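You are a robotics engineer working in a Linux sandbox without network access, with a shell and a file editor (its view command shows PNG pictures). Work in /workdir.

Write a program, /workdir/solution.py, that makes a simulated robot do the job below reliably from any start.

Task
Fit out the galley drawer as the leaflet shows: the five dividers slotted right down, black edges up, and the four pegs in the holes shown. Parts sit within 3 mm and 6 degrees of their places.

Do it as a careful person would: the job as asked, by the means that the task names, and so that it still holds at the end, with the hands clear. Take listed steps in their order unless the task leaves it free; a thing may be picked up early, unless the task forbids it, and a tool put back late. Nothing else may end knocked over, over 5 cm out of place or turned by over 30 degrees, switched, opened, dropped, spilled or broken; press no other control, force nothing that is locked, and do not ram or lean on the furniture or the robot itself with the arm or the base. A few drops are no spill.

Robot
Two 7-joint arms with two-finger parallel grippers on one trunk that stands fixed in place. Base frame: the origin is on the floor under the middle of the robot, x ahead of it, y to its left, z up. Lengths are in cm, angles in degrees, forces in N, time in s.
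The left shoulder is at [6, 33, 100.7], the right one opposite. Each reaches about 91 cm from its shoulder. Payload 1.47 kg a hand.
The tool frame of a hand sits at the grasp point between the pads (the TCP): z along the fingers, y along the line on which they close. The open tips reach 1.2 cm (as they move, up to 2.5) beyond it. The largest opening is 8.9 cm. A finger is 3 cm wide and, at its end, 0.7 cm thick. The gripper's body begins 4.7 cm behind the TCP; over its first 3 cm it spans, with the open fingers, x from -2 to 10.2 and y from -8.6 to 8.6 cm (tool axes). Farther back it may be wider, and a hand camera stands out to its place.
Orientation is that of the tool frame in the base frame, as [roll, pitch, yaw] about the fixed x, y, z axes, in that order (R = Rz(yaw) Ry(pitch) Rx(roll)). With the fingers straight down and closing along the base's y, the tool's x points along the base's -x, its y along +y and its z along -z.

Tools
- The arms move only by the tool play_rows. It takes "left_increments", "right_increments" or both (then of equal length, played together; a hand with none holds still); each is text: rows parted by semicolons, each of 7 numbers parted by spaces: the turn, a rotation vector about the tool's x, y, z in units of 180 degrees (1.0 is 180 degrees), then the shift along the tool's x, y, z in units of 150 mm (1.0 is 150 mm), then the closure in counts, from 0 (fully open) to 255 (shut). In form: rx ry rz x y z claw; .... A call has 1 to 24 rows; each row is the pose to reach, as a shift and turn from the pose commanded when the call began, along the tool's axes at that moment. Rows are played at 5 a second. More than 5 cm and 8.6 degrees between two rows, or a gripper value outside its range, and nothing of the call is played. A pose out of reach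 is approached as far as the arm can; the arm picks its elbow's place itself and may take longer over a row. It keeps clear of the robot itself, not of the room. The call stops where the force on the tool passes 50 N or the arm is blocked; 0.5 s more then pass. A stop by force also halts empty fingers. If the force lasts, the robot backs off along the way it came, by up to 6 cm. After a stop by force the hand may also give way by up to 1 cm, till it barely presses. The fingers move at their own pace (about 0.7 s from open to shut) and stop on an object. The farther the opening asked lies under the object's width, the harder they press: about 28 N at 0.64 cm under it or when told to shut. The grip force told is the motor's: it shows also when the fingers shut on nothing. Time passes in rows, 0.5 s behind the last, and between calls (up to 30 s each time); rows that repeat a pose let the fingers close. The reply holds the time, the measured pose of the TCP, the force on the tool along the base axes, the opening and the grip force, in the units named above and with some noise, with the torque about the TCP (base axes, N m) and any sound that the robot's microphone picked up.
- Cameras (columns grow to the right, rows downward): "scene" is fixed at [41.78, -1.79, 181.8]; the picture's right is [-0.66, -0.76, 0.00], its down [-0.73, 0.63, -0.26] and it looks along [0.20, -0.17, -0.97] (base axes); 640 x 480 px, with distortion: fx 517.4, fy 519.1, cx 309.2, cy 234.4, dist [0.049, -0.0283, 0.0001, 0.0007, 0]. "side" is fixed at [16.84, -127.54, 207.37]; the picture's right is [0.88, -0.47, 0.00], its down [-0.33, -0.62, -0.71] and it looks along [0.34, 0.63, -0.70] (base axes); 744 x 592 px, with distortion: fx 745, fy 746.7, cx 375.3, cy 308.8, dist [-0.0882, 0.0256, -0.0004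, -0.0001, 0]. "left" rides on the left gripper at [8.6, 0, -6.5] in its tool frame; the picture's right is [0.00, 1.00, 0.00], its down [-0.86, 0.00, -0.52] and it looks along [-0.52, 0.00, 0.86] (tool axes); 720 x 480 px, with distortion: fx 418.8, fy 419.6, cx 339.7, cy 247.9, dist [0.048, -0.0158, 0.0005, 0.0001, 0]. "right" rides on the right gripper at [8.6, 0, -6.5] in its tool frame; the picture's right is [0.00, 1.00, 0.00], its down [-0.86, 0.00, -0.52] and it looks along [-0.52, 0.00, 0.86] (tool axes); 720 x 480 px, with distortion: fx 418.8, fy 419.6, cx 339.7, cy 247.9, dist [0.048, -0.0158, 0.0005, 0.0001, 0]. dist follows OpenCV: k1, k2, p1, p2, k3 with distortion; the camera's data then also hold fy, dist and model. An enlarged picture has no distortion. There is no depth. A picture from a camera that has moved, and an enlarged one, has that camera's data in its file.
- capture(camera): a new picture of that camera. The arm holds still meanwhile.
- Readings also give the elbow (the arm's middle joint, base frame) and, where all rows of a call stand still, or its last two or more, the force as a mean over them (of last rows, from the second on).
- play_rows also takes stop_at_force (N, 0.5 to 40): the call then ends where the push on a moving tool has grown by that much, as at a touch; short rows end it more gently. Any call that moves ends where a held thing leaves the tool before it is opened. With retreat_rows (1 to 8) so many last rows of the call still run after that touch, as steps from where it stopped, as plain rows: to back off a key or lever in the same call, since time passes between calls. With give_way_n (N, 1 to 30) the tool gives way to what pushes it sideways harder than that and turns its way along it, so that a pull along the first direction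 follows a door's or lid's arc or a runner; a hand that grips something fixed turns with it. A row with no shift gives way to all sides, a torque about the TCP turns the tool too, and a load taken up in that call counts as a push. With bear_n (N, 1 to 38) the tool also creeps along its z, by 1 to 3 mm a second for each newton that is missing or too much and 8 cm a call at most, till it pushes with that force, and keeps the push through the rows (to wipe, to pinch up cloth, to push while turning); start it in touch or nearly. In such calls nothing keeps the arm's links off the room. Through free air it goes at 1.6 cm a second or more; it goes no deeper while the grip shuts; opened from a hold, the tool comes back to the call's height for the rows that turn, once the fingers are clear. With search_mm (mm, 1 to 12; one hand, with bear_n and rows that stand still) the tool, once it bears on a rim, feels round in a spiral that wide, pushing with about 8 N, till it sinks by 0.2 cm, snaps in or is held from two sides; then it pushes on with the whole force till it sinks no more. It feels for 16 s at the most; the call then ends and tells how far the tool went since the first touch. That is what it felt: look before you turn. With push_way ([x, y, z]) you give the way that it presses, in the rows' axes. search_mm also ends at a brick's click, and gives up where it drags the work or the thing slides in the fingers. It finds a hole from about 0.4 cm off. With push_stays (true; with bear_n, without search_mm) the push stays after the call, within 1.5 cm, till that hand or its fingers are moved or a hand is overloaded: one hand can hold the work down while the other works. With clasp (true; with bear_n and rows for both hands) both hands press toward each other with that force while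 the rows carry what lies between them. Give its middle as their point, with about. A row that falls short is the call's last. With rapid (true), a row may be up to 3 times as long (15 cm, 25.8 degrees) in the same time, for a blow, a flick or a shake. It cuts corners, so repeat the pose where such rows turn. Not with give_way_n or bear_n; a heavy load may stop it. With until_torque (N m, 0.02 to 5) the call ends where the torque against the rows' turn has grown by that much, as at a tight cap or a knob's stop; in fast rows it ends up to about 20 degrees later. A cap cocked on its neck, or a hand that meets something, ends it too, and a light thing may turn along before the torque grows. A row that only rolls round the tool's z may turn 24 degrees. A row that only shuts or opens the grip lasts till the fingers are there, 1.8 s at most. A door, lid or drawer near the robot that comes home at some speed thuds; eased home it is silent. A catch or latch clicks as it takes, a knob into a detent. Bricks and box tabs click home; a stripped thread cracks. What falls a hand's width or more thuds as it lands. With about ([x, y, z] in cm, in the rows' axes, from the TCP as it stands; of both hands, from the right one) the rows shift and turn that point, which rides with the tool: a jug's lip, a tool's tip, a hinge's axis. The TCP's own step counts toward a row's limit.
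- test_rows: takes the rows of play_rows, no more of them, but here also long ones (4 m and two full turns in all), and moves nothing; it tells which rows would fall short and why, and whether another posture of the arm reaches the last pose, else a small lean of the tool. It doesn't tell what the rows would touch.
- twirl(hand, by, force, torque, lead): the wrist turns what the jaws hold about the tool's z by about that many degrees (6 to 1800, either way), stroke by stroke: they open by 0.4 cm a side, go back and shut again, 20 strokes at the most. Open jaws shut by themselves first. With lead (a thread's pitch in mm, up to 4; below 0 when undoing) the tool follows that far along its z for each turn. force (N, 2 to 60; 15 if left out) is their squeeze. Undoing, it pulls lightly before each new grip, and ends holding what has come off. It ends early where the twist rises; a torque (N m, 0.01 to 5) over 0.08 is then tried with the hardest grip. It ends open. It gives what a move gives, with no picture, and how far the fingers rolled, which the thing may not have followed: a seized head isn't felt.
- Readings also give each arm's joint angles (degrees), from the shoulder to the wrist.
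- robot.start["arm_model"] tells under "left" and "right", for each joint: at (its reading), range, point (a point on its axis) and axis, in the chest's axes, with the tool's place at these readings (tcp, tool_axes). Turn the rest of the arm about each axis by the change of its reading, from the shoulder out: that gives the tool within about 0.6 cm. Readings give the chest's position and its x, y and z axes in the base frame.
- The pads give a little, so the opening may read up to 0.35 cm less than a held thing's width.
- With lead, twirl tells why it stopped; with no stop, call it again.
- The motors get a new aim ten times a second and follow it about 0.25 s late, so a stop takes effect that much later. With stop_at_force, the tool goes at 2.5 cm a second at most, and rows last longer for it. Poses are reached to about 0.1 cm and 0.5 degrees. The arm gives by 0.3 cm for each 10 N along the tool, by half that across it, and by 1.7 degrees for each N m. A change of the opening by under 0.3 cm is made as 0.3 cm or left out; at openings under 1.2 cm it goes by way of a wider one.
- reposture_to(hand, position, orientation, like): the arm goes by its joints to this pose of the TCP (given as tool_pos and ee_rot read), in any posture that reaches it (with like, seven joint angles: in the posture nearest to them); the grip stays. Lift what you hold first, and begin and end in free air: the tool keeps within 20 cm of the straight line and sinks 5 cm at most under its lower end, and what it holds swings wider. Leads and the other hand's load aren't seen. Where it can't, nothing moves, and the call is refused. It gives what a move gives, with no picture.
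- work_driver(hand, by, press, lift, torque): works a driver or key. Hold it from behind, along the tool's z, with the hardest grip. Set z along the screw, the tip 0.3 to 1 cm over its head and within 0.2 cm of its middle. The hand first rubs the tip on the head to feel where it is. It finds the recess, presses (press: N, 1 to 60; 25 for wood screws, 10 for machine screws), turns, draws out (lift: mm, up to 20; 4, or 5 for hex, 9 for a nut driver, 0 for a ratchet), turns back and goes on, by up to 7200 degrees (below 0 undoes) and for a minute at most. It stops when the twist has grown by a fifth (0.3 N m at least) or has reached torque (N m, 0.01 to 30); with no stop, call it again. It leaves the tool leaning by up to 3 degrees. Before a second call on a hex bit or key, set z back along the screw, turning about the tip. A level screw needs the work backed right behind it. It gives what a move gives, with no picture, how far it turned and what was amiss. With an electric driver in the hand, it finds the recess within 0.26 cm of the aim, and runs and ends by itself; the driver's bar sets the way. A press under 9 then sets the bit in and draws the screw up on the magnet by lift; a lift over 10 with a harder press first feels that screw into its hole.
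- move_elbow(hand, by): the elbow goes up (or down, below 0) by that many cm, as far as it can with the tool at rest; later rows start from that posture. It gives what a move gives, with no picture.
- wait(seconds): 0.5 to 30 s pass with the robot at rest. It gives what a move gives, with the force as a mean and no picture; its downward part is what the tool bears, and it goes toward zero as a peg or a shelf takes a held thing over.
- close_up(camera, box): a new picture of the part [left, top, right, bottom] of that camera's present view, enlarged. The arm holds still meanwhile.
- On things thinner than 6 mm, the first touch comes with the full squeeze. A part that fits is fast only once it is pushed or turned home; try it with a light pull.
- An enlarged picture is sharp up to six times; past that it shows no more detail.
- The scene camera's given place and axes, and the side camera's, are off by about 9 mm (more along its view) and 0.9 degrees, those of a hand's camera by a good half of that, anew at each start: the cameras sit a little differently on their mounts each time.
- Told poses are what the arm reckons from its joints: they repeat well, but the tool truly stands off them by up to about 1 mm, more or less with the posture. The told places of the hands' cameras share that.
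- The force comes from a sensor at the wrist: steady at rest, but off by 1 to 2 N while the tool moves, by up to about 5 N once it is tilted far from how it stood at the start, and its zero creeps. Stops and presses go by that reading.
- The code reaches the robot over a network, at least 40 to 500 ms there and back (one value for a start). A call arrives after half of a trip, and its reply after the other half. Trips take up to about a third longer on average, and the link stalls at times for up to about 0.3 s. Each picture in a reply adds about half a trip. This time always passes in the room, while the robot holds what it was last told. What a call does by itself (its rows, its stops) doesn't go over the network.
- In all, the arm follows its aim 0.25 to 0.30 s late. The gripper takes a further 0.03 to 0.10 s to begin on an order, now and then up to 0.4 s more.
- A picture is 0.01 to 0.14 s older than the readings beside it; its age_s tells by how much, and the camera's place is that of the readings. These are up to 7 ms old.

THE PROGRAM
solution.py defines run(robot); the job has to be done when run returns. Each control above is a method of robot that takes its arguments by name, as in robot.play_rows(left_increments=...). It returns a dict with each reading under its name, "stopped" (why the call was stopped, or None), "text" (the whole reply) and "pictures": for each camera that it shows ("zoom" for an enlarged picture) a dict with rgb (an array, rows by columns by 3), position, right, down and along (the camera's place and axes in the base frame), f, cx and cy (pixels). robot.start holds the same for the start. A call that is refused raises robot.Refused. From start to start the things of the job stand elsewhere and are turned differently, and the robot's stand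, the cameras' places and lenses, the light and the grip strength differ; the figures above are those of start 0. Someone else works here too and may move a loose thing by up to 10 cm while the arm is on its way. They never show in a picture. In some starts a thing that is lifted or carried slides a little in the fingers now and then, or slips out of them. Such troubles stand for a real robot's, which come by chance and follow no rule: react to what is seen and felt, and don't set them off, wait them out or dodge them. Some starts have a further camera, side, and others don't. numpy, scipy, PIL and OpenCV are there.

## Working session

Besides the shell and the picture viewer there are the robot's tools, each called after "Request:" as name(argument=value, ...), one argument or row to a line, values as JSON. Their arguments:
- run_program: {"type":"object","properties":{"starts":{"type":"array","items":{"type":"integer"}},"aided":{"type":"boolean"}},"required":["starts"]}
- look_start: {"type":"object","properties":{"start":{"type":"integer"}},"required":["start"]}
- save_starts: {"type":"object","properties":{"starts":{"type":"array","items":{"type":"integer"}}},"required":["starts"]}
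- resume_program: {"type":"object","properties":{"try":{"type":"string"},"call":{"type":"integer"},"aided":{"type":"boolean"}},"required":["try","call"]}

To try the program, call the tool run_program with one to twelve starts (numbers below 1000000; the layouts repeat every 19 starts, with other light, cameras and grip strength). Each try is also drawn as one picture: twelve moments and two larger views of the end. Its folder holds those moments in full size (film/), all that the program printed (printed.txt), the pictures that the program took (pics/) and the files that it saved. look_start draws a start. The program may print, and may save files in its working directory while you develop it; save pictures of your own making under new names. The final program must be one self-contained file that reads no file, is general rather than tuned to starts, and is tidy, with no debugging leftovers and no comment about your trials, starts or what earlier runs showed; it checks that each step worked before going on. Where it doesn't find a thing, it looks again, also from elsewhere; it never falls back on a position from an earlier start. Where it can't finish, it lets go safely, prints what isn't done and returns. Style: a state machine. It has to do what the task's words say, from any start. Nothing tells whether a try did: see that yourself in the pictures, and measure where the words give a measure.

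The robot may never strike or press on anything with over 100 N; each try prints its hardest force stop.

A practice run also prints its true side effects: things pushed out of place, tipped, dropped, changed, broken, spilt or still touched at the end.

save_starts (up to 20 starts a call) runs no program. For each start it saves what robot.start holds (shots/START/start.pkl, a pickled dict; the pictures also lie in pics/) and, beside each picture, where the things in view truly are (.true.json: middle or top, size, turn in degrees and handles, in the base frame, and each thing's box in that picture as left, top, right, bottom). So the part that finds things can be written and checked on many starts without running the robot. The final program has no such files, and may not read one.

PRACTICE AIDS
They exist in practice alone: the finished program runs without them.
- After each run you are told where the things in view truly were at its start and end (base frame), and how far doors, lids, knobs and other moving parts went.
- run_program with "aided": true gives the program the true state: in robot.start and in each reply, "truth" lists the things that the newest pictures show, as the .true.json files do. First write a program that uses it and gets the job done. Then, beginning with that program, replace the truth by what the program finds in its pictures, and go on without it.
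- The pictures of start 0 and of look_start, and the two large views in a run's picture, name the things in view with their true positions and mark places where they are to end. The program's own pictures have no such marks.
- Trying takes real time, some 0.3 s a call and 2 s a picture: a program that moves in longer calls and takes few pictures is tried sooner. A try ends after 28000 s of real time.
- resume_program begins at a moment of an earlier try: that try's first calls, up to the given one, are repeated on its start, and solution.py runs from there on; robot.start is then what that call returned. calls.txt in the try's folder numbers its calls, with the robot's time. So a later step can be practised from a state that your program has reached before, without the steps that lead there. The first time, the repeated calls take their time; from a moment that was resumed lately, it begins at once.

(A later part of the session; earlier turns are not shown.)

```bash
cd /workdir && cat mod/60_job.py
```

```text
# ------------------------------------------------------------------------------------------ job

class Job:
    """The state machine. Each state is a method that returns the next state."""

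    MOST_SETBACKS, MOST_STEPS, MOST_DRAGS = 14, 160, 5

    def __init__(self, robot):
        self.rig, self.world = Rig(robot), World()
        self.hands = self.rig.hands
        self.planner = Planner(self.world, self.hands)
        self.seats, self.spare_seats = divider_seats(), []
        self.calibrated = self.checked = self.helped = False
        self.drawer_shift = pose()
        self.plan = self.grasp = self.seat_turn = self.lost_at = None
        self.setbacks = self.setbacks_with_part = self.drags = 0

    def run(self):
        state = self.survey
        for _ in range(self.MOST_STEPS):
            try:
                state = state()
            except Setback as setback:
                print(f"{state.__name__}: {setback}")
                self.setbacks += 1
                if isinstance(setback, Slip):
                    self.lost_at = setback.spot
                    self.world.parts.remove(setback.part)
                state = self.recover
            if not state or self.setbacks >= self.MOST_SETBACKS:
                break
        self.finish()

    # ---- moving

    def reaches(self, hand, *goals):
        """Brings an arm to the first of these postures with a clear way; tells whether any had one."""
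        for goal in goals:
            for _ in range(3):
                route = [] if abs(goal - hand.joints).max() < 1.5 else self.planner.route(hand, goal)
                if route is None:
                    break
                if not route or self.rig.repose_by(hand, *route):
                    return True
        return False

    def travel(self, hand, *goals):
        if not self.reaches(hand, *goals):
            raise Setback(f"no clear way for the {hand.name} arm")

    def travel_to(self, hand, tool, like=None):
        obstacles = self.world.obstacles(hand.part)
        postures = [self.planner.posture(hand, tool, obstacles, near) for near in (like, hand.joints)]
        self.travel(hand, *(joints for joints in postures if joints is not None))

    def park(self, *hands):
        """Brings arms to rest; one whose way is barred goes after the other."""
        hands = list(hands or self.hands.values())
        if len(hands) > 1 and not self.planner.route(hands[0], self.planner.rest(hands[0])):
            hands.reverse()
        for hand in hands:
            self.travel(hand, self.planner.rest(hand))

    def aim(self, hand, points, heading, tilt, distance):
        """Points a hand's camera at something; tells whether that could be done."""
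        if hand.claw:
            self.rig.grip(hand, FULL_OPENING)
        viewpoints = self.planner.viewpoints(hand, points, heading, tilt, distance)
        if not self.reaches(hand, *islice(viewpoints, 3)):
            return False
        self.rig.settle()
        return True

    def withdraw(self, hand, grasp, play):
        """Opens the fingers and draws them back the way they came."""
        hand.part = None
        self.rig.grip(hand, grasp.width + play)
        if not self.rig.slide(hand, hand.tool @ inverse(grasp.tool) @ grasp.back, 0.6, touch=12):
            raise Setback("the hand caught on something as it drew back")

    # ---- looking

    def fixed_views(self, *things):
        points = joined(things).corners().reshape(-1, 3) if things else None
        return [self.rig.look(name, points) for name in self.rig.fixed]

    def heading_to(self, hand, point):
        return angle_about(Z, X, point - hand.arm.shoulder)

    def overviews(self, *wishes):
        """Views from high above, each wished as (hand, x, y, swing, tilt), as far as they can be had."""
        views = []
        for name, x, y, swing, tilt in wishes:
            hand, spot = self.hands[name], np.array([x, y, self.world.table + 3])
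            self.park(self.planner.other(hand))
            if self.aim(hand, spot[None], self.heading_to(hand, spot) + swing, tilt, 39):
                views.append(self.rig.look(name))
        return views

    def views_around(self, spot):
        """Views of a spot on the table from all cameras and several sides."""
        self.park()
        corners = np.r_[spot[:2], self.world.table + 3] + 24 * ring(4) @ spin(Z, 45)
        return [self.rig.look(name, corners) for name in self.rig.fixed] + self.overviews(*(
            (name, *spot[:2], *way) for name in HANDS for way in ((-45, 10), (45, 10), (0, 35))))

    def rounds_of_views(self):
        """Views of where things are expected; then more and more, as long as they are asked for."""
        self.park()
        middle = self.world.drawer.position[1] / 2 + self.setbacks % 3 - 1
        views = self.fixed_views() + self.overviews(
            ("left", 70, middle + 30, 0, 15), ("right", 68, middle - 28, 40, 15),
            ("right", 72, middle - 42, -30, 15))
        if self.lost_at is not None:
            views += self.views_around(self.lost_at)
        if not self.open_seats() or self.lost_at is not None:
            self.park()
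            views += self.fixed_views(self.world.drawer)
        yield views
        yield self.overviews(("right", 60, -52, 0, 15), ("right", 85, -25, 0, 25),
                             ("right", 70, -5, 0, 10), ("left", 70, -5, 0, 10),
                             ("left", 85, 20, 0, 25), ("left", 65, 52, 0, 15))
        yield self.views_around(self.world.drawer.position)
        yield self.views_around(np.array([70, middle - 35]))

    def locate_drawer(self, views):
        """Fits the drawer where it was last; if it has been moved, searches for it."""
        world = self.world
        drawer, last = world.drawer, world.drawer.pose
        if fit(views, {drawer: drawer.freedom()}, world.things(), 0.25)[drawer].share < 0.7:
            drawer.pose = last
            if measure(views, drawer, world.things()).share < 0.6:
                found = search(Drawer, views, world.table, [world.leaflet])
                drawer.pose = found.pose if found else last
                if not found:
                    raise Setback("the drawer is not to be seen")
        world.put_drawer(drawer.pose)

    def check_seats(self, views, *parts):
        """Measures parts that should be in their seats; one that is seen not to be loses it."""
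        drawer = self.world.drawer
        freedoms = {part: part.freedom(Seat.PLAY) for part in parts}
        agreements = fit(views, {drawer: drawer.freedom(), **freedoms}, self.world.things(), 0.2)
        for part in parts:
            seen = agreements[part]
            if seen.expected >= 12 and not (seen.share > 0.5 and part.seat.holds(part, drawer)):
                part.seat, part.play = None, part.LOOSE_PLAY
        self.world.put_drawer(drawer.pose)
        return all(part.seat for part in parts)

    # ---- states: finding things

    def survey(self):
        """Finds the drawer and the leaflet roughly."""
        world = self.world
        self.park()
        views = [self.rig.look("scene")]
        for hand in (None, *self.hands.values()):
            if hand:
                views = self.overviews((hand.name, 72, 5 * SIDE[hand.name], 0, 15))
                self.park(hand)
            if views:
                world.drawer = search(Drawer, views, world.table) or world.drawer
            if views and world.drawer:
                leaflet = search(Leaflet, views, world.table, [world.drawer], 12, [1.5])
                if leaflet and leaflet.pose[0, 0] > 0.3:
                    world.leaflet = leaflet
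                    return self.calibrate
        raise Setback("the drawer or the leaflet is not to be seen")

    def calibrate(self):
        """Solves for all cameras' errors from views of the drawer from many sides."""
        world, drawer = self.world, self.world.drawer
        points = apply(drawer.pose, list(product((-14, 0, 10), (-7, 7), [3])))
        views = self.fixed_views(drawer)
        for hand in self.hands.values():
            for swing, tilt in ((50, 0), (0, 35), (0, -5), (-55, 30), (-100, 5)):
                if self.aim(hand, points, (swing - 10) * SIDE[hand.name], tilt, 32):
                    views.append(self.rig.look(hand.name))
            self.park(hand)
        views += self.fixed_views(drawer)
        usable = []
        for view in views:
            seen = search(Drawer, [view], world.table)
            if seen and seen.agreement.share > 0.75 and not apart(drawer.pose, seen.pose, 7, 10):
                view.slip = untwist(inverse(view.told) @ drawer.pose @ inverse(seen.pose) @ view.frame)
                usable.append(view)
        names = [view.camera.name for view in usable]
        if "scene" not in names or any(names.count(name) < 3 for name in HANDS):
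            raise Setback("too few views show the drawer")
        fit(usable, {drawer: drawer.freedom((4, 4, 0.25, 0.05, 0.05, 5))}, reach=0.3, calibrate=True)
        if any((abs(view.slip) > 4 * view.camera.wobble).any()
               or (abs(view.camera.offset) > 4.5 * view.camera.tolerance).any() for view in usable):
            for camera in self.rig.cameras.values():
                camera.forget()
            raise Setback("the views of the drawer do not agree")
        self.rig.fixed = {name: view for name, view in self.rig.fixed.items() if name in names}
        world.table, self.calibrated = drawer.position[2], True
        return self.read_leaflet

    def read_leaflet(self):
        """Reads from the leaflet which holes take the pegs."""
        world, leaflet = self.world, self.world.leaflet
        for source in ("scene", "right", "left"):
            if source == "scene":
                view = self.rig.look("scene", leaflet.boxes().corners()[0])
            else:
                spot = apply(leaflet.pose @ Leaflet.SHEET, [(0, -9, 7)])
                if not self.aim(self.hands[source], spot, 0, 45, 30):
                    continue
                view = self.rig.look(source)
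                self.park()
            leaflet.pose = (search(Leaflet, [view], world.table, [world.drawer], 6, [1.5]) or leaflet).pose
            if fit([view], {leaflet: leaflet.freedom()}, [world.drawer])[leaflet].good:
                holes = read_peg_holes(view, leaflet)
                if holes:
                    self.seats += [Seat(Peg, *hole) for hole in holes]
                    self.spare_seats = [Seat(Peg, *hole) for hole in Drawer.HOLES
                                        if hole not in holes and hole[0] > -13 and hole[1] <= 0]
                    return self.find_parts
        raise Setback("the leaflet cannot be read")

    def find_parts(self):
        """Checks the seated parts and finds all others, looking further while any is missing."""
        world, views, hints = self.world, [], []
        for more in self.rounds_of_views():
            views += more
            for view in views:
                view.explain([])
            self.locate_drawer(views)
            self.check_seats(views, *(part for part in world.parts if part.seat))
            hints += [part for part in world.parts if not part.seat]
            world.parts = [part for part in world.parts if part.seat]
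            seats = self.open_seats()
            seated = [seat.kind(world.drawer.pose @ seat.frame, Seat.PLAY) for seat in seats]
            world.parts += find_missing(views, world.table, world.things(), hints + seated)
            for part, seat in product(world.parts, seats):
                if not part.seat and seat.holds(part, world.drawer):
                    part.seat = seat
            world.put_drawer(world.drawer.pose)
            world.note_boards()
            if len(world.parts) == len(self.seats):
                self.lost_at = None
                break
        world.note_outline()
        self.checked = True
        return self.choose

    # ---- states: deciding

    def open_seats(self):
        return [seat for seat in self.seats if all(part.seat is not seat for part in self.world.parts)]

    def loose(self, kind):
        return [part for part in self.world.parts if type(part) is kind and part.seat not in self.seats]

    def choose(self):
        """Plans the next part in the leaflet's order, a fallen one first, the drawer in reach."""
        seats, planner = self.open_seats(), self.planner
        if not seats:
            return self.put_drawer_back
        jobs = [job for kind in (Cross, Comb, Peg)
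                for job in zip(self.loose(kind), (seat for seat in seats if seat.kind is kind))]
        home = self.world.drawer.pose @ inverse(self.drawer_shift)
        for goal in planner.handy_drawer_poses(home, jobs):
            if self.plan_drawer_move(goal):
                return self.move_drawer
        kind = seats[0].kind
        seats = [seat for seat in seats if seat.kind is kind]
        free = [part for part in self.loose(kind) if not self.world.covered(part)]
        fallen = [part for part in free if self.world.astray(part)]
        for parts in (fallen, [part for part in free if part not in fallen]):
            for seat in seats:
                if self.plan_pickup(parts, seat):
                    return self.pick
            for part in parts:
                self.plan = self.drags < self.MOST_DRAGS and planner.drag(part)
                if self.plan:
                    return self.drag
        raise Setback(f"no {kind.name} can be brought to its place")

    def plan_pickup(self, parts, seat):
        """Plans to bring one of the parts to a seat; if need be, by way of another place."""
        planner = self.planner
        self.plan = (cheapest(planner.pickup(part, part.pose, seat) for part in parts)
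                     or cheapest(planner.pickup_by_stage(part, seat, self.spare_seats)
                                 for part in parts if type(part) is Peg and not part.seat)
                     or cheapest(planner.pickup_by_rest(part, seat) for part in parts))
        return self.plan is not None

    def plan_drawer_move(self, goal):
        self.plan = self.planner.drawer_move(goal)
        return self.plan is not None

    # ---- states: handling

    def approach(self):
        """Brings the planned hand, open, to where it comes in from, and takes views there."""
        _, hand, grasp, frame, joints, play = self.plan.access
        self.checked = False
        self.park(self.planner.other(hand))
        self.rig.grip(hand, grasp.width + play)
        self.travel_to(hand, frame @ grasp.back, joints)
        self.rig.settle()
        return [self.rig.look(hand.name)] + self.fixed_views(self.plan.part)

    def close_on(self, hand, thing, frame, grasp):
        """Comes in along the fingers and shuts them; checks that the thing is between them."""
        self.rig.slide(hand, frame @ grasp.back)
        back, opening = hand.tool, hand.opening
        goal = frame @ grasp.tool
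        if self.rig.slide(hand, goal, 0.4, touch=8) or not apart(goal, hand.tool, 1.3 * grasp.graze, 5):
            self.rig.grip(hand, 0)
            if grasp.held.width - 0.3 < hand.opening < grasp.width + 0.35:
                return
            self.rig.grip(hand, opening)
        self.rig.slide(hand, back, 0.6)
        raise Setback(f"the {hand.name} hand did not get hold of the {thing.name}")

    def move_drawer(self):
        """Takes the drawer by a wall and slides it."""
        _, drawer, goal, (_, hand, grasp, *_) = self.plan
        planned = drawer.pose
        self.locate_drawer(self.approach())
        start = drawer.pose
        if length(start[:3, 3] - planned[:3, 3]) > 1:
            return self.find_parts
        self.close_on(hand, drawer, start, grasp)
        self.rig.slide(hand, goal @ inverse(start) @ hand.tool, 0.3, touch=30)
        self.world.put_drawer(hand.tool @ inverse(grasp.tool))
        self.withdraw(hand, grasp, PICK_PLAY)
        self.park(hand)
        drawer.pose = pose(spin(Z, angle_about(Z, X, drawer.pose[:3, 0])),
                           np.r_[drawer.position[:2], self.world.table])
        self.locate_drawer(self.fixed_views(drawer))
        self.drawer_shift = self.drawer_shift @ inverse(start) @ drawer.pose
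        if length(drawer.position - goal[:3, 3]) > 2:
            raise Setback("the drawer did not follow")
        return self.choose

    def measure_loose(self, views, part):
        """Measures a part from close by; tells whether it lies about as the plan takes it to."""
        planned = part.pose
        for part.play in (part.play, part.LOOSE_PLAY):
            if measure(views, part, self.world.things()).good:
                return (length(part.position - planned[:3, 3]) < 1.2
                        and angle_between(part.pose[:3, 2], planned[:3, 2]) < 8)
            part.pose = planned
        raise Setback(f"the {part.name} is not where it was")

    def drag(self):
        """Presses the shut fingertips on a part and slides it to where there is more room."""
        _, part, goal, (_, hand, grasp, frame, *_) = self.plan
        planned = part.position
        self.drags += 1
        if not self.measure_loose(self.approach(), part):
            return self.choose
        frame, by = shifted(frame, part.position - planned), (goal - frame)[:3, 3]
        self.rig.slide(hand, frame @ grasp.back)
        self.rig.slide(hand, shifted(frame @ grasp.tool, -0.5 * Z), 0.3, touch=3)
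        if hand.tool[2, 3] < (frame @ grasp.tool)[2, 3] + grasp.graze:
            down = (hand.tool[:3, :3].T @ -Z).tolist()
            self.rig.slide(hand, shifted(hand.tool, by), 0.5, bear_n=6, push_way=down)
        self.rig.slide(hand, shifted(hand.tool, LIFT * Z), 0.5, touch=12)
        self.lost_at, part.play = part.position + by / 2, part.LOOSE_PLAY
        part.pose = shifted(part.pose, by)
        return self.find_parts

    def pick(self):
        """Measures the part from close by, grips it and lifts it."""
        _, part, _, (_, hand, grasp, frame, *_) = self.plan
        views = self.approach()
        part.pose = frame
        if not self.measure_loose(views, part):
            return self.choose
        self.close_on(hand, part, part.pose, grasp)
        if grasp.becomes:
            part.pose = hand.tool @ inverse(grasp.becomes.tool)
        part.seat = None
        hand.take(part)
        self.grasp, self.setbacks_with_part, self.drags = grasp.held, 0, 0
        self.rig.slide(hand, shifted(hand.tool, LIFT * Z), 0.5, touch=15)
        return self.carry

    @property
    def holder(self):
        return next((hand for hand in self.hands.values() if hand.part), None)

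    def present_grasp(self):
        """The grasp as the part now sits in the fingers."""
        tool = inverse(self.holder.hold)
        return self.grasp._replace(tool=tool, back=tool @ inverse(self.grasp.tool) @ self.grasp.back)

    def carry(self):
        """Brings the held part over its seat, or has it handed over if this grasp won't do."""
        hand, seat = self.holder, self.plan.goal
        ways = self.planner.seatings(hand, hand.part, seat, [self.present_grasp()], 0.05)
        if not ways:
            return self.hand_over
        self.park(self.planner.other(hand))
        self.travel_to(hand, shifted(ways[0].frame @ ways[0].grasp.tool, LIFT * Z), ways[0].joints)
        self.seat_turn = inverse(self.world.drawer.pose) @ ways[0].frame
        return self.insert

    def measure_held(self, hand, views, *others):
        """Fits the held part, and the other things with it, to the views."""
        part = hand.part
        pad = hand.tool @ pose(position=1.3 * Z)
        freedoms = {thing: thing.freedom() for thing in others}
        freedoms[part] = pad, np.array((1, 0.2, 0.8, 8, 10, 5) if hand.opening > 3
                                       else (1.2, 0.05, 0.8, 0.3, 10, 0.3))
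        trials = []
        for frame, trust in zip(part.look_alikes(), (1, 0.9)):
            part.pose = frame
            trials.append((trust * snap(views, part, freedoms[part], self.world.things()), part.pose))
        part.pose = max(trials, key=lambda trial: trial[0])[1]
        agreement = fit(views, freedoms, self.world.things(), 0.25)
        if not agreement[part].good:
            part.pose = hand.tool @ hand.hold
            raise Setback(f"the {part.name} is not seen in the fingers")
        hand.take(part)
        return agreement

    def hand_over(self):
        """Passes the held part to the other hand in the air."""
        giver = self.holder
        taker, part = self.planner.other(giver), giver.part
        for theirs, offer, ready in islice(
                self.planner.handovers(giver, part, self.present_grasp(), self.plan.goal), 6):
            self.park(taker)
            self.rig.grip(taker, theirs.width + PICK_PLAY)
            if self.reaches(giver, offer) and self.reaches(taker, ready):
                break
        else:
            return self.set_down
        self.rig.settle()
        self.measure_held(giver, [self.rig.look(name) for name in HANDS] + self.fixed_views(part))
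        self.close_on(taker, part, part.pose, theirs)
        mine, self.grasp = self.present_grasp(), theirs
        taker.take(part)
        self.withdraw(giver, mine, PICK_PLAY)
        self.park(giver)
        return self.carry

    def seat_views(self, hand, part):
        self.rig.settle()
        names = [hand.name] + [OTHER[hand.name]] * self.helped
        return [self.rig.look(name) for name in names] + self.fixed_views(self.world.drawer, part)

    def align(self, hand, height, aside=(0, 0, 0)):
        """Measures part and drawer in the same views, and brings the part true over its seat.

        Returns False where either has shifted so much that the way in must be planned anew.
        """
        drawer, part, hold = self.world.drawer, hand.part, hand.hold
        for _ in range(4):
            views, last = self.seat_views(hand, part), drawer.pose
            self.locate_drawer(views)
            if length(drawer.position - last[:3, 3]) > 1:
                return False
            self.measure_held(hand, views, drawer)
            self.world.put_drawer(drawer.pose)
            slid = untwist(inverse(hold) @ hand.hold)
            if length(slid[:3]) > 0.4 or length(slid[3:]) > 3:
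                return False
            goal = shifted(drawer.pose @ self.seat_turn, height * Z + aside)
            if type(part) is Peg:
                goal = part.stood_like(goal)
            feet = part.shape.corners()[-1, ::2]
            miss = apply(goal, feet) - apply(part.pose, feet)
            if not self.rig.slide(hand, goal @ inverse(hand.hold), 0.3, touch=8):
                raise Setback(f"the {part.name} touched something over the drawer")
            if abs(miss[:, :2]).max() < 0.2 and np.ptp(miss[:, 2]) < 0.3:
                break
        return True

    def insert(self):
        """Lowers the part into its seat and lets go; where it stands on a rim, tries close by."""
        hand, seat = self.holder, self.plan.goal
        part, helper = hand.part, self.planner.other(hand)
        goal = self.world.drawer.pose @ self.seat_turn
        natural = spin(Z, self.heading_to(helper, goal[:3, 3])) @ X
        across = hand.tool[:3, 1] * np.sign(dot(hand.tool[:3, 1], natural))
        points = apply(shifted(goal, (part.ENTRY + 1) * Z), part.shape.corners().reshape(-1, 3))
        self.helped = self.aim(helper, points, angle_about(Z, X, across + natural), 35, 30)
        if type(part) is Peg and not self.align(hand, part.ENTRY + 1.5):
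            return self.carry
        for aside in (0 * Z, 0 * Z, *0.14 * ring(4), *0.25 * ring(6)):
            if not self.align(hand, part.ENTRY + part.HOVER, aside):
                return self.carry
            above = hand.tool
            self.rig.slide(hand, shifted(above, (goal[2, 3] - 0.1 - part.position[2]) * Z), 0.15, touch=8)
            if part.position[2] - goal[2, 3] < 0.2:
                break
            self.rig.slide(hand, above, 0.4)
        else:
            raise Setback(f"the {part.name} does not go down")
        grasp = self.present_grasp()
        part.seat = seat
        self.world.put_drawer(self.world.drawer.pose)
        self.withdraw(hand, grasp, SEAT_PLAY)
        views = self.seat_views(hand, part)
        self.locate_drawer(views)
        if not self.check_seats(views, part):
            self.lost_at = part.position
            raise Setback(f"the {part.name} is not in its place")
        self.park(helper, hand)
        return self.choose

    def put_drawer_back(self):
        """Undoes most of the drawer's shift, if it was large."""
        shift = untwist(self.drawer_shift)
        if length(shift[:3]) > 3 or abs(shift[5]) > 15:
            for share in (0.85, 0.7, 1.0):
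                if self.plan_drawer_move(self.world.drawer.pose @ inverse(twist(shift * share))):
                    return self.move_drawer
        return None if self.checked else self.find_parts

    def set_down(self):
        """Lays the held part down; if it can, where it may be taken in a better way."""
        hand = self.holder
        part, grasp = hand.part, self.present_grasp()
        self.setbacks += 1
        self.park(self.planner.other(hand))
        access = (self.planner.resting_place(hand, part, grasp, self.plan.goal)
                  or self.planner.resting_place(hand, part, grasp))
        if access:
            self.travel_to(hand, shifted(access.frame @ grasp.tool, LIFT * Z), access.joints)
        self.let_go(hand)
        return self.find_parts

    def let_go(self, hand):
        """Lowers the held part till it touches something, and leaves it there."""
        part, grasp = hand.part, self.present_grasp()
        height = part.boxes().corners()[..., 2].min() - self.world.table
        self.rig.slide(hand, shifted(hand.tool, -(height + 0.3) * Z), 0.3, touch=5)
        self.lost_at, part.play = part.position, part.LOOSE_PLAY
        self.withdraw(hand, grasp, PICK_PLAY)

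    def recover(self):
        """Raises the hands; then goes on with the held part, or looks at everything anew."""
        for hand in self.hands.values():
            rise = self.world.table + (14 if hand.part else 19) - hand.tool[2, 3]
            if hand.tool[0, 3] > 45 and rise > 0:
                inward = unit((hand.arm.shoulder - hand.tool[:3, 3]) * (1, 1, 0))
                self.rig.slide(hand, shifted(hand.tool, min(rise, LIFT) * Z), 0.5, touch=10)
                if not hand.part and rise > LIFT:
                    self.rig.slide(hand, shifted(hand.tool, (rise - LIFT) * (Z + inward)), touch=10)
        if self.holder:
            self.setbacks_with_part += 1
            return self.carry if self.setbacks_with_part < 3 else self.set_down
        if not self.calibrated:
            return self.survey
        return self.find_parts if self.spare_seats else self.read_leaflet

    def finish(self):
        """Lets go of anything still held, clears the hands and tells what is not done."""
        with suppress(Setback):
            if self.holder:
                self.set_down()
        with suppress(Setback):
            if self.holder:
                self.let_go(self.holder)
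        with suppress(Setback):
            self.park()
        for seat in self.open_seats():
            print(f"Not done: {seat}")


def run(robot):
    Job(robot).run()
```

```bash
cd /workdir && cat mod/50_planner.py
```

```text
# ------------------------------------------------------------------------------------- planning

LIFT = 7.2          # height from which parts go in, and to which they are lifted
PICK_PLAY = 1.4     # how much wider than a part the fingers are when they come for it
TIGHT_PLAY = 0.7    # the same, where there is little room
SEAT_PLAY = 1.0     # and when they let go of it in the drawer
HANDOVER_COST = 5.0


class Grasp(namedtuple("Grasp", "tool back width cost graze becomes", defaults=(0, None))):
    """The tool's pose in a part's frame, the pose from which it comes in, and the width gripped.

    The fingertips may meet what the part lies on `graze` short of that pose. A part that is taken
    askew turns as the fingers shut, and the grasp `becomes` another.
    """

    @property
    def held(self):
        return self.becomes or self

    def turned(self, turn):
        return self._replace(tool=turn @ self.tool, back=turn @ self.back,
                             becomes=self.becomes and self.becomes.turned(turn))


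# A hand's grasp of a part at some place: the part's pose there, the posture and the fingers' play.
Access = namedtuple("Access", "cost hand grasp frame joints play")
# A part is taken by an access and brought to its goal: a seat, or a pose to which it is slid.
Plan = namedtuple("Plan", "cost part goal access")


def cheapest(plans):
    return min(filter(None, plans), key=lambda plan: plan.cost, default=None)


def make_grasps(kind, ways):
    """Grasps from (tool, width, cost, ...), as far as the hand fits on the thing."""
    found = []
    for tool, width, *rest in ways:
        if hand_shape(width + PICK_PLAY).gaps(kind.shape, tool[None])[0] > 0.3:
            backs = tool @ pose(position=[(0, 0, -7), (4.5, 0, -6), (-4.5, 0, -6)])
            clear = hand_shape(0.0).gaps(kind.shape, backs, enough=2.2)
            found.append(Grasp(tool, backs[clear.argmax()], width, *rest))
    return found


def pads_at(axes, contact, inset, width):
    """The tool pose at which the middles of the fingertips pass a point by `inset`."""
    return pose(axes, contact - (tip_depth(width) - inset) * axes[:, 2])


def corners_at(axes, spot, down, width):
    """The tool pose at which the fingertips' corners that lead towards `down` are beside a spot."""
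    lead = 1.5 * np.sign(np.round(dot(axes[:, 0], down), 6)) * axes[:, 0]
    return pads_at(axes, spot - lead, 0, width)


@cache
def grasps(kind):
    """The usual ways to hold a kind of thing."""
    ways = []
    if kind is Peg:
        for tilt, roll, z in product((0, 20, 35, 50, 65, 80, 100, 120, 140, 160), (0, 180),
                                     (-1.6, -0.6, 0.6, 1.5, 2.4)):
            ways.append((pads_at(tool_axes(0, tilt, roll), z * Z, 1.1, 2), 2, 0.1 * abs(z - 1.5)))
    elif kind is Drawer:
        walls = [(0, (x, -12.15, 5.2), 2.7) for x in range(-13, 14, 2) if abs(x) > 4]
        walls += [(90, (x, y, 5.2), 1.2) for x in (-16.6, 16.6) for y in range(-8, 9, 2)]
        for (heading, contact, width), tilt, roll in product(walls, (-35, -18, 0, 18, 35), (0, 180)):
            ways.append((pads_at(tool_axes(heading, tilt, roll), contact, 1.2, width), width,
                         (tilt / 50) ** 2))
    else:
        for tilt, roll, x in product((-70, -58, -45, -32, -18, 0, 18, 32, 45, 58, 70), (0, 180),
                                     np.arange(-8.4, 8.5, 1.2)):
            sine, cosine = abs(np.sin(np.radians(tilt))), np.cos(np.radians(tilt))
            depth = min(2.3, 2.9 - 1.5 * sine)
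            inset = min(depth / 2 / cosine, 1.8)
            tool = pads_at(tool_axes(0, tilt, roll), (x, 0, 2.5 - depth + inset * cosine), inset, 0.6)
            ways.append((tool, 0.6, (x / 5) ** 2 + (tilt / 70) ** 2))
    return make_grasps(kind, ways)


def edge_grasps(kind):
    """Across both long edges of a divider that lies about flat."""
    for x, tilt, roll, side, skew in product((-9.6, -6, 0, 6, 8.5), range(-45, 46, 15), (0, 180),
                                             (90, -90), range(-21, 22, 7)):
        if abs(x) < kind.HALF_LENGTH - 1:
            down = spin(X, side + skew) @ -Z
            spot = x * X + (2.5 * abs(down[2]) - 0.3 * abs(down[1]) + 0.75) * down
            yield (corners_at(spin(X, side + skew) @ tool_axes(0, tilt, roll), spot, down, 5), 5,
                   (x / 7) ** 2 + (tilt / 30) ** 2 + abs(skew) / 15, 0.8)


def skew_grasps(kind):
    """Over the black edge of a divider that leans."""
    for x, tilt, roll, skew in product((-7, -3.5, 0, 3.5, 7), range(-45, 46, 15), (0, 180),
                                       (-45, -30, -15, 15, 30, 45)):
        sine, cosine = abs(np.sin(np.radians(skew))), np.cos(np.radians(skew))
        depth = 1.4 + abs(tilt) / 90 + 0.3 * sine
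        width = 0.6 * cosine + (depth + 0.3 * sine) * sine / cosine
        turn, top, axes = spin(X, skew), np.array([x, 0, 2.5]), tool_axes(0, tilt, roll)
        spot = top + turn @ (0, -np.sign(skew) * (width / 2 - 0.3 * cosine), -depth)
        cost = 2 + (x / 5) ** 2 + (tilt / 50) ** 2 + abs(skew) / 20
        for square in make_grasps(kind, [(corners_at(axes, top - depth * Z, -Z, 0.6), 0.6, cost)]):
            yield corners_at(turn @ axes, spot, turn @ -Z, width), width, cost, 0.4, square


def shallow_peg_grasps():
    """With the very fingertips: by the body, by the pin, or from end to end."""
    for roll, aside in product((0, 180), (-1.1, 0, 1.1)):
        for tilt, z in product(range(0, 166, 15), (-1.7, -0.4, 1.3, 2.4, 3.1)):
            axes = tool_axes(0, tilt, roll)
            if z < 3 or tilt < 70:
                yield pads_at(axes, z * Z + aside * axes[:, 0], 0.55, 2), 2, 1.5 + max(z - 2, 0), 0.35
        for tilt, z in ((180, -2.65), (160, -2.95)):
            axes = tool_axes(0, tilt, roll)
            yield pads_at(axes, z * Z + aside * axes[:, 0], 0, 1), 1, 3, 0.2
        yield pads_at(tool_axes(0, 90, roll + 90), aside * Y, 0.6, 7), 7, 3, 0.3


@cache
def rescue_grasps(kind):
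    """More ways to hold a part, for one that lies flat, aslant or upside down."""
    if kind is Peg:
        return make_grasps(Peg, shallow_peg_grasps())
    leaning = make_grasps(kind, skew_grasps(kind))
    return (make_grasps(kind, edge_grasps(kind)) + leaning + relay_grasps(kind)
            + [grasp.turned(pose(spin(X, 180))) for grasp in grasps(kind) + leaning])


@cache
def relay_grasps(kind):
    """Grasps by the ends, which leave most of a part free for the other hand."""
    if kind is Peg:
        return [grasp for grasp in grasps(Peg) if grasp.tool[2, 3] < -1.5]
    return make_grasps(kind, [
        (pads_at(tool_axes(0, -side * tilt, roll), side * (kind.HALF_LENGTH - 1.5) * X, 1.2, 0.6), 0.6, 2)
        for side, tilt, roll in product((-1, 1), (70, 90, 110, 135), (0, 180))])


def presses(ridge):
    """Ways to set the shut fingertips on a line, in a level frame at its middle, x along it."""
    for share, heading, tilt, aside in product((0.15, 0.5, 0.85), range(0, 360, 90), (0, 20, 35),
                                               (-1.2, 0, 1.2)):
        axes, spot = tool_axes(heading, tilt), ridge[0] + share * (ridge[1] - ridge[0])
        if not (tilt and aside):
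            tool = corners_at(axes, spot + aside * axes[:, 0], -Z, 0)
            yield Grasp(tool, shifted(tool, LIFT * Z), 0, abs(share - 0.5) + tilt / 30, 0.7)


@cache
def seat_tools(seat):
    """Tool poses in the drawer's frame, by turn and grasp, and which of them have room there."""
    options = grasps(seat.kind)
    tools = (seat.frame @ seat.kind.alike)[:, None] @ np.array([grasp.tool for grasp in options])
    around = sum((other.kind.shape.at(other.frame) for other in divider_seats()
                  if other.kind is not seat.kind and seat.kind is not Cross), Drawer.shape)
    gaps = hand_shape(seat.kind.THICKNESS, SEAT_PLAY).gaps(around, tools.reshape(-1, 4, 4), 1.0)
    return tools, gaps.reshape(tools.shape[:2]) > 0.35


def reach_cost(arm, tools):
    """Low where the hand points away from its shoulder, camera up, with reach to spare."""
    outward = unit((tools[..., :3, 3] - arm.shoulder) * (1, 1, 0))
    camera, fingers = tools[..., :3, 0], tools[..., :3, 2]
    ahead = unit((camera + fingers) * (1, 1, 0))
    slack = arm.slack(tools)
    cost = (0.7 * (1 - dot(ahead, outward)) + 3 * np.maximum(-camera[..., 2], 0)
            + 4 * np.maximum(fingers[..., 2] + 0.3, 0) + 3 / np.maximum(slack + 0.5, 1))
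    return np.where(slack > 0.6, cost, np.inf)


class World:
    """All that is known to stand on the table."""

    def __init__(self):
        self.table = 74.0
        self.drawer = self.leaflet = self.outline = None
        self.boards, self.parts = [], []

    def things(self, *without):
        return [thing for thing in [self.drawer, self.leaflet, *self.boards, *self.parts]
                if thing and thing not in without]

    def obstacles(self, *without):
        shape = table_top(self.table) + joined(self.things(*without))
        if not self.leaflet:
            shape += Boxes.spanning((52, 140, -100, 100, 0, self.table + 9),
                                    (78, 140, -60, 60, 0, self.table + 28))
        return shape

    def put_drawer(self, frame):
        """Notes the drawer's pose, and with it that of the parts in it."""
        self.drawer.pose = frame
        for part in self.parts:
            if part.seat:
                part.pose = self.drawer.pose @ part.seat.frame

    def note_outline(self):
        """Notes the area between the things as they stand at first: there the table surely is."""
        if self.outline is None:
            self.outline = ConvexHull(joined(self.things()).corners()[..., :2].reshape(-1, 2)).equations

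    def inland(self, points):
        """How far points are inside that area."""
        return -(points[..., :2] @ self.outline[:, :2].T + self.outline[:, 2]).max(-1)

    def racked(self, part):
        return part.upright and abs(part.position[2] - self.table - 2.9) < 0.25

    def astray(self, part):
        """Whether a part is neither in its board nor on the table, clear of the drawer."""
        if isinstance(part, Divider):
            return not self.racked(part)
        return part.position[2] > self.table + 4.8 or part.boxes().gap(self.drawer.boxes()) < 0.5

    def covered(self, part):
        """Whether another loose part lies on this one."""
        others = joined(other for other in self.parts if other is not part and not other.seat)
        return others.hide(part.position + 1000 * Z, part.boxes().edge_points(40) + 0.3 * Z, 0.1).any()

    def note_boards(self):
        """Works out from the dividers that stand in them where the boards are."""
        for kind in (Cross, Comb):
            group = [part for part in self.parts if type(part) is kind and self.racked(part)]
            old = [board for board in self.boards if board.kind is kind]
            if len(group) < (1 if old else kind.COUNT):
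                continue
            axes = spin(Z, angle_about(Z, X, group[0].pose[:3, 0]))
            foot = np.r_[group[0].position[:2], self.table]
            boards = [Board(pose(axes, foot - y * axes[:, 1]), kind) for y in Board.slots(kind)]
            boards = [board for board in boards if all(map(board.holds, group))]
            if boards:
                new = min(boards, key=lambda board: length(board.position - (old or boards)[0].position))
                self.boards = [board for board in self.boards if board.kind is not kind] + [new]


class Planner:
    """Chooses grasps, postures and ways that keep clear of everything."""

    def __init__(self, world, hands):
        self.world, self.hands = world, hands

    def other(self, hand):
        return self.hands[OTHER[hand.name]]

    @staticmethod
    def posture(hand, tool, obstacles, near=None):
        for joints in hand.arm.postures(tool, near)[:90:6]:
            if hand.arm.shape(joints).gap(obstacles, 0.5) > 0:
                return joints
        return None

    def rest(self, hand):
        """A posture beside the table, out of the cameras' way."""
        tool = pose(tool_axes(0, 10), (35, 43 * SIDE[hand.name], self.world.table + 27))
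        return hand.arm.postures(tool)[0]

    def accesses(self, hand, part, frame, play, options=None, margin=0.2):
        """The grasps by which a hand can take a part from `frame` or put it there, best first."""
        options = options or grasps(type(part))
        obstacles = self.world.obstacles(part)
        frames = frame @ part.alike
        tools, backs = (frames[:, None] @ np.array([grasp[k] for grasp in options]) for k in (0, 1))
        tools = tools @ pose(position=[-grasp.graze * Z for grasp in options])
        way = [tools, (2 * tools + backs) / 3, backs, shifted(tools, LIFT / 3 * Z),
               shifted(tools, LIFT * Z)]
        costs = np.max([reach_cost(hand.arm, poses) for poses in way], 0)
        gaps = np.full(costs.shape, 1.5)
        widths = np.array([grasp.width for grasp in options])
        for poses, width in product(way, set(widths)):
            open_ = np.isfinite(costs) & (gaps > margin) & (widths == width)
            gaps[open_] = np.minimum(gaps[open_],
                                     hand_shape(width, play).gaps(obstacles, poses[open_], 1.5))
        costs = np.where(gaps > margin, costs + 0.5 / np.maximum(gaps, 0.1), np.inf)
        found = []
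        for n, grasp in enumerate(options):
            for k in np.argsort(costs[:, n])[:min(3, np.isfinite(costs[:, n]).sum())]:
                joints = self.posture(hand, tools[k, n], obstacles)
                if joints is not None:
                    found.append(Access(costs[k, n] + grasp.cost, hand, grasp, frames[k], joints, play))
                    break
        return sorted(found, key=lambda access: access.cost)

    def picks(self, part, frame, options=None):
        """All accesses to a part at `frame`, best first; tight ones only if there is no other."""
        options = options or grasps(type(part)) + rescue_grasps(type(part))
        for play in (PICK_PLAY, TIGHT_PLAY):
            found = [access for hand in self.hands.values()
                     for access in self.accesses(hand, part, frame, play, options, play / 7)]
            if found:
                break
        return sorted(found, key=lambda access: access.cost)

    def seatings(self, hand, part, seat, options=None, margin=0.25):
        """The accesses by which a hand can put a part in a seat; none if a loose part is in the way."""
        frame = self.world.drawer.pose @ seat.frame
        loose = joined(other for other in self.world.parts if other is not part and not other.seat)
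        if part.shape.gaps(loose, shifted(frame, np.outer((0, 0.5, 1), LIFT * Z))).min() < 0.2:
            return []
        return self.accesses(hand, part, frame, SEAT_PLAY, options, margin)

    def seat_grasps(self, part, seat):
        """For each hand the (cost, grasp) pairs that serve a seat."""
        return {hand: [(place.cost, place.grasp) for place in self.seatings(hand, part, seat)[:40]]
< truncated lines 306-361 >
...ks[:80]), product([True], picks[:15])):
            if best and best.cost < pick.cost + HANDOVER_COST * (1 + relay) + 1:
                continue
            for cost, theirs in self.takers(pick.hand, part, pick.grasp.held, serving, relay)[:2]:
                plan = Plan(pick.cost + HANDOVER_COST + cost, part, seat, pick)
                if cheapest([best, plan]) is plan and any(
                        self.meetings(pick.hand, part, pick.grasp.held, theirs)):
                    best = plan
        return best

    def pickup_by_stage(self, peg, seat, spare_seats):
        """A plan that leaves a peg in a spare hole from which the other hand can take it on."""
        plans, picks = [], self.picks(peg, peg.pose)
        for stage in spare_seats:
            first, frame = self.direct_pickup(peg, picks, stage), self.world.drawer.pose @ stage.frame
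            second = first and self.direct_pickup(peg, self.picks(peg, frame, grasps(Peg)), seat)
            if second:
                plans.append(first._replace(cost=first.cost + second.cost))
        return cheapest(plans)

    def pickup_by_rest(self, part, seat):
        """A plan that lays a part down where it can be taken anew for its seat, or None."""
        for pick in self.picks(part, part.pose)[:12:3]:
            if self.resting_place(pick.hand, part, pick.grasp.held, seat):
                return Plan(pick.cost, part, seat, pick)
        return None

    def resting_place(self, hand, part, grasp, seat=None):
        """An access by which a held part can be left on a board or the table, or None.

        With a seat, it is one from which the part can be brought there.
        """
        world = self.world
        turns = (spin(Z, np.arange(0, 360, 30))[:, None] @ part.RESTS).reshape(-1, 3, 3)
        heights = -apply(pose(turns), part.shape.corners().reshape(-1, 3))[..., 2].min(1)
        spots = np.array(list(product(range(58, 84, 3), range(-54, 55, 3), [world.table])))
        grounds = [(spots[world.inland(spots) > 3], None)] + [
            (apply(board.pose, [(0, sum(board.kind.BOARD[2:]) / 2, 1.8)]), board) for board in world.boards]
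        frames, costs = [], []
        for spots, ground in grounds:
            here = pose(turns, spots[:, None] + heights[:, None] * Z).reshape(-1, 4, 4)
            gaps = part.shape.gaps(joined(world.things(part, ground)), here, 6.0)
            frames.append(here[gaps > 1.5])
            costs.append(reach_cost(hand.arm, frames[-1] @ grasp.tool) - gaps[gaps > 1.5] / 2)
        frames, costs = np.concatenate(frames), np.concatenate(costs)
        if seat:
            onward = [reach_cost(taker.arm, frames @ turn @ theirs.tool) + cost
                      for taker, serving in self.seat_grasps(part, seat).items()
                      for (cost, theirs), turn in product(serving[:40:4], part.alike[::6])]
            costs += np.min(onward, 0) if onward else np.inf
        best = frames[np.argsort(costs)[:min(60, np.isfinite(costs).sum())]]
        accesses = (access for frame in best
                    for access in self.accesses(hand, part, frame, PICK_PLAY, [grasp], 0.1))
        return next((access for access in islice(accesses, 4)
                     if not seat or self.pickup(part, access.frame, seat)), None)

    def drag(self, part):
        """A plan to slide a part that cannot be taken to where there is more room, or None."""
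        world, ridge = self.world, part.ridge()
        level = Thing(pose(spin(Z, angle_about(Z, X, ridge[1] - ridge[0])), ridge.mean(0)), FLAT_PLAY)
        others = joined(world.things(part))
        spots = pose(position=np.linspace(*ridge, 7))
        choices = []
        for way, distance in product(ring(8), (0.7, 1.4, 3, 6, 9, 12)):
            by = level.pose[:3, :3] @ way * distance
            gaps = part.shape.gaps(others, shifted(part.pose, np.linspace(0, by, 9) + 0.3 * Z), 0.0)
            if gaps.min() > gaps[0] - 0.15 and world.inland(part.position + by) > 2:
                room = [POINT.gaps(others, shifted(spots, shift + 3 * Z), 4.0).mean() for shift in (0 * Z, by)]
                if room[1] > room[0] + 0.1:
                    choices.append((room[1] - room[0] - 0.02 * distance, way * distance, by))
        plans = []
        for gain, shift, by in sorted(choices, key=lambda choice: -choice[0]):
            # A peg rolls, by half the fingers' way; they must not run off it meanwhile.
            rolled = shift * Y * (type(part) is Peg)
            options = [grasp for grasp in presses(apply(inverse(level.pose), ridge))
                       if not rolled.any() or abs(grasp.tool[1, 0]) > 0.99
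                       and abs(grasp.tool[1, 3] + rolled[1]) < 1.45]
            goal = level.pose @ pose(position=shift + rolled)
            plan = options and cheapest(self.slides(level, goal, options, 0))
            if plan:
                taken = bool(self.picks(part, shifted(part.pose, by)))
                plans.append(plan._replace(cost=-gain - 10 * taken, part=part))
                if taken or len(plans) == 5:
                    break
        return cheapest(plans)

    def slides(self, thing, goal, options, play):
        """Plans in which one grasp serves a thing both where it is and at `goal`."""
        for hand in self.hands.values():
            ends = self.accesses(hand, thing, goal, play, options)
            for first, last in product(self.accesses(hand, thing, thing.pose, play, options), ends):
                if first.grasp is last.grasp:
                    yield Plan(first.cost + last.cost, thing, goal, first)

    def handy_drawer_poses(self, home, jobs):
        """Poses near `home` that bring the (part, seat) jobs into better reach, the best first."""
        drawer = self.world.drawer
        moves = np.array(list(product((0, -2, -3.5, -5, -6.5, -8), range(-4, 5, 2), range(-14, 15, 7))))
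        frames = pose(spin(Z, moves[:, 2]) @ home[:3, :3], home[:3, 3] + moves * (1, 1, 0))
        frames = np.concatenate([drawer.pose[None], frames])
        costs = np.r_[0, 4 + 0.3 * length(moves[:, :2], axis=1) + 0.12 * abs(moves[:, 2])]
        for part, seat in jobs:
            options = grasps(seat.kind)
            tools, free = seat_tools(seat)
            sources = (part.pose @ part.alike)[:, None] @ np.array([grasp.tool for grasp in options])
            picks, places = [], []
            for hand in self.hands.values():
                picks.append(reach_cost(hand.arm, sources).min(0) + [grasp.cost for grasp in options])
                place = np.full((len(frames),) + free.shape, np.inf)
                poses = frames[:, None] @ tools[free]
                place[:, free] = np.maximum(reach_cost(hand.arm, poses),
                                            reach_cost(hand.arm, shifted(poses, LIFT * Z)))
                places.append(place.min(1))
            direct = (np.array(picks)[:, None] + places).min((0, 2))
            passed = HANDOVER_COST + min(np.min(picks), 10) + np.min(places, (0, 2))
            costs += np.minimum(np.minimum(direct, passed), 40)
        return [frames[k] for k in np.argsort(costs) if costs[k] < costs[0]]

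    def drawer_move(self, goal):
        """The hand and grasp with which the drawer can be slid to `goal` untouched, or None."""
        drawer, world = self.world.drawer, self.world
        start, motion = drawer.pose, untwist(inverse(drawer.pose) @ goal)
        way = np.array([start @ twist(motion * share) for share in np.linspace(0, 1, 6)])
        for thing in world.things(drawer, *(part for part in world.parts if part.seat)):
            gaps = drawer.shape.gaps(thing.boxes(), way, 5.0)
            if gaps.min() < min(gaps[0] - 0.2, 4.5 if isinstance(thing, Part) else 0.4):
                return None
        plans = []
        for hand in self.hands.values():
            starts = self.accesses(hand, drawer, start, PICK_PLAY, margin=0.3)
            world.put_drawer(goal)
            ends = self.accesses(hand, drawer, goal, PICK_PLAY, margin=0.3)
            world.put_drawer(start)
            for first, last in product(starts, ends):
                if first.grasp is last.grasp:
                    # Sliding friction has a line of action; a grip on it need bear no torque.
                    torque = (np.cross(first.grasp.tool[:3, 3], motion[:3])[2]
                              - 14 ** 2 * np.radians(motion[5]))
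                    cost = first.cost + last.cost + 0.5 * abs(torque) / (length(motion[:3]) + 1)
                    plans.append(Plan(cost, drawer, goal, first))
        return cheapest(plans)

    def meetings(self, giver, part, mine, theirs):
        """Pairs of postures in which the giver offers a part and the other hand stands ready."""
        taker, obstacles = self.other(giver), self.world.obstacles(part)
        axes = tool_axes(*np.array(list(product(range(-180, 180, 20), range(0, 101, 20),
                                                range(-180, 180, 30)))).T)
        spots = np.array(list(product((62, 68), (-8, 0, 8), self.world.table + np.array([17, 23]))))
        frames = pose((axes @ mine.tool[:3, :3].T)[:, None], spots).reshape(-1, 4, 4)
        spread = SIDE[giver.name] * (frames @ (mine.tool - theirs.tool) @ (0, 0, -25, 1))[:, 1]
        costs = (reach_cost(giver.arm, frames @ mine.tool) + 0.05 * frames[:, 2, 3]
                 + reach_cost(taker.arm, frames @ theirs.tool) + 0.1 * np.maximum(25 - spread, 0))
        frames = frames[np.argsort(costs)[:min(600, np.isfinite(costs).sum())]]
        shape = part.shape
        for grasp, k in product((mine, theirs), (0, 1)):
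            shape += hand_shape(grasp.width, PICK_PLAY).at(grasp[k])
        for frame in frames[shape.gaps(obstacles, frames) > 2.5][:80:2]:
            offer = self.posture(giver, frame @ mine.tool,
                                 obstacles + hand_shape(theirs.width).at(frame @ theirs.back))
            if offer is not None:
                ready = self.posture(taker, frame @ theirs.back, obstacles + giver.arm.shape(offer)
                                     + hand_shape(mine.width).at(frame @ mine.back))
                if ready is not None and len(taker.arm.postures(frame @ theirs.tool)):
                    yield offer, ready

    def viewpoints(self, hand, points, heading, tilt, distance):
        """Postures from which a hand's camera sees the points about as wished, best first."""
        ways = np.array(list(product(range(-180, 180, 15), range(-20, 61, 10), (0.8, 1, 1.2, 1.45))))
        axes = tool_axes(ways[:, 0], ways[:, 1] + 31) @ CAMERA_MOUNT[:3, :3]
        eyes = np.mean(points, 0) - distance * ways[:, 2:] * axes[:, :, 2]
        tools = pose(axes, eyes) @ inverse(CAMERA_MOUNT)
        costs = (reach_cost(hand.arm, tools) * 0.5 + ((ways[:, 1] - tilt) / 25) ** 2
                 + (((ways[:, 0] - heading + 180) % 360 - 180) / 50) ** 2 + 4 * abs(ways[:, 2] - 1))
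        order = np.argsort(costs)[:min(300, np.isfinite(costs).sum())]
        other = self.other(hand)
        obstacles = self.world.obstacles() + other.boxes()
        order = order[hand_shape(hand.opening).gaps(obstacles, tools[order], 4.0) > 3.5]
        screens = joined(self.world.things(other.part)) + other.boxes()
        hidden = [screens.hide(eyes[k], points).mean() for k in order]
        for k in order[np.argsort(costs[order] + 8 * np.array(hidden))]:
            joints = self.posture(hand, tools[k], obstacles, hand.joints)
            if joints is not None:
                yield joints

    @staticmethod
    def passable(hand, start, end, obstacles):
        """Whether the straight move of the joints is clear, with what the hand holds."""
        steps = np.linspace(start, end, int(abs(end - start).max() / 2.5) + 3)
        tools = hand.arm.tool(steps)
        path, edge = tools[:, :3, 3], 58 if hand.part else 28
        if path[:, 0].min() < min(path[[0, -1], 0].min() - 1, edge):
            return False
        gaps = hand.shape().gaps(obstacles, tools)
        gone, to_go = (length(path - path[k], axis=1) for k in (0, -1))
        needed = np.minimum(2.0, np.minimum(gaps[0] + 0.1 * gone, gaps[-1] + 0.1 * to_go) - 0.15)
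        if (gaps < needed).any():
            return False
        for joints, tool in zip(steps[3:-3:4], tools[3:-3:4]):
            load = hand.part.shape.at(tool @ hand.hold) if hand.part else Boxes()
            if hand.arm.shape(joints).gap(obstacles + load, 0.5) < -0.5:
                return False
        return True

    def route(self, hand, goal):
        """Postures that lead to the goal without touching anything, or None."""
        obstacles = self.world.obstacles(hand.part) + self.other(hand).boxes()
        known, random = {}, np.random.default_rng(0)

        def clear(a, b):
            key = (*a, *b)
            if key not in known:
                known[key] = self.passable(hand, a, b, obstacles)
            return known[key]

        def free(joints):
            return (joints is not None and hand.arm.shape(joints).gap(obstacles) > 0
                    and hand.shape().at(hand.arm.tool(joints)).gap(obstacles) > 1.5
                    and (not hand.part or hand.arm.tool(joints)[0, 3] > 55))

        def exits(end):
            """Ways out of an end of the route: none, or by a posture higher up or farther back."""
            tool = hand.arm.tool(end)
            inward = unit((hand.arm.shoulder - tool[:3, 3]) * (1, 1, 0))
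            shifts = [5 * Z + inward, 11 * Z + 5 * inward, 18 * Z + 10 * inward, -8 * tool[:3, 2]]
            postures = [self.posture(hand, shifted(tool, by), obstacles, end) for by in shifts]
            return [[]] + [[joints] for joints in postures if free(joints) and clear(end, joints)]

        def middles():
            """No posture half way, then high ones over the table, then any."""
            yield []
            half = (hand.joints + goal) / 2
            tool = hand.arm.tool(half)
            spot = (60, tool[1, 3] / 2 + 12 * SIDE[hand.name], self.world.table + 32)
            upright = tool_axes(angle_about(Z, X, tool[:3, 0] + tool[:3, 2]), 10)
            for axes in (tool[:3, :3], upright):
                yield [self.posture(hand, pose(axes, spot), obstacles, half)]
            yield [self.rest(hand)]
            for _ in range(60):
                yield [np.clip(half + random.normal(size=7) * 25, *(hand.arm.range + (10, -10)).T)]

        if clear(hand.joints, goal):
            return [goal]
        pairs = sorted(product(enumerate(exits(hand.joints)), enumerate(exits(goal))),
                       key=lambda pair: pair[0][0] + pair[1][0])
        for middle in (middle for middle in middles() if all(map(free, middle))):
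            for (_, first), (_, last) in pairs:
                way = (first or [hand.joints]) + middle + (last or [goal])
                if all(map(clear, way, way[1:])):
                    return first + middle + last + [goal]
        return None
```

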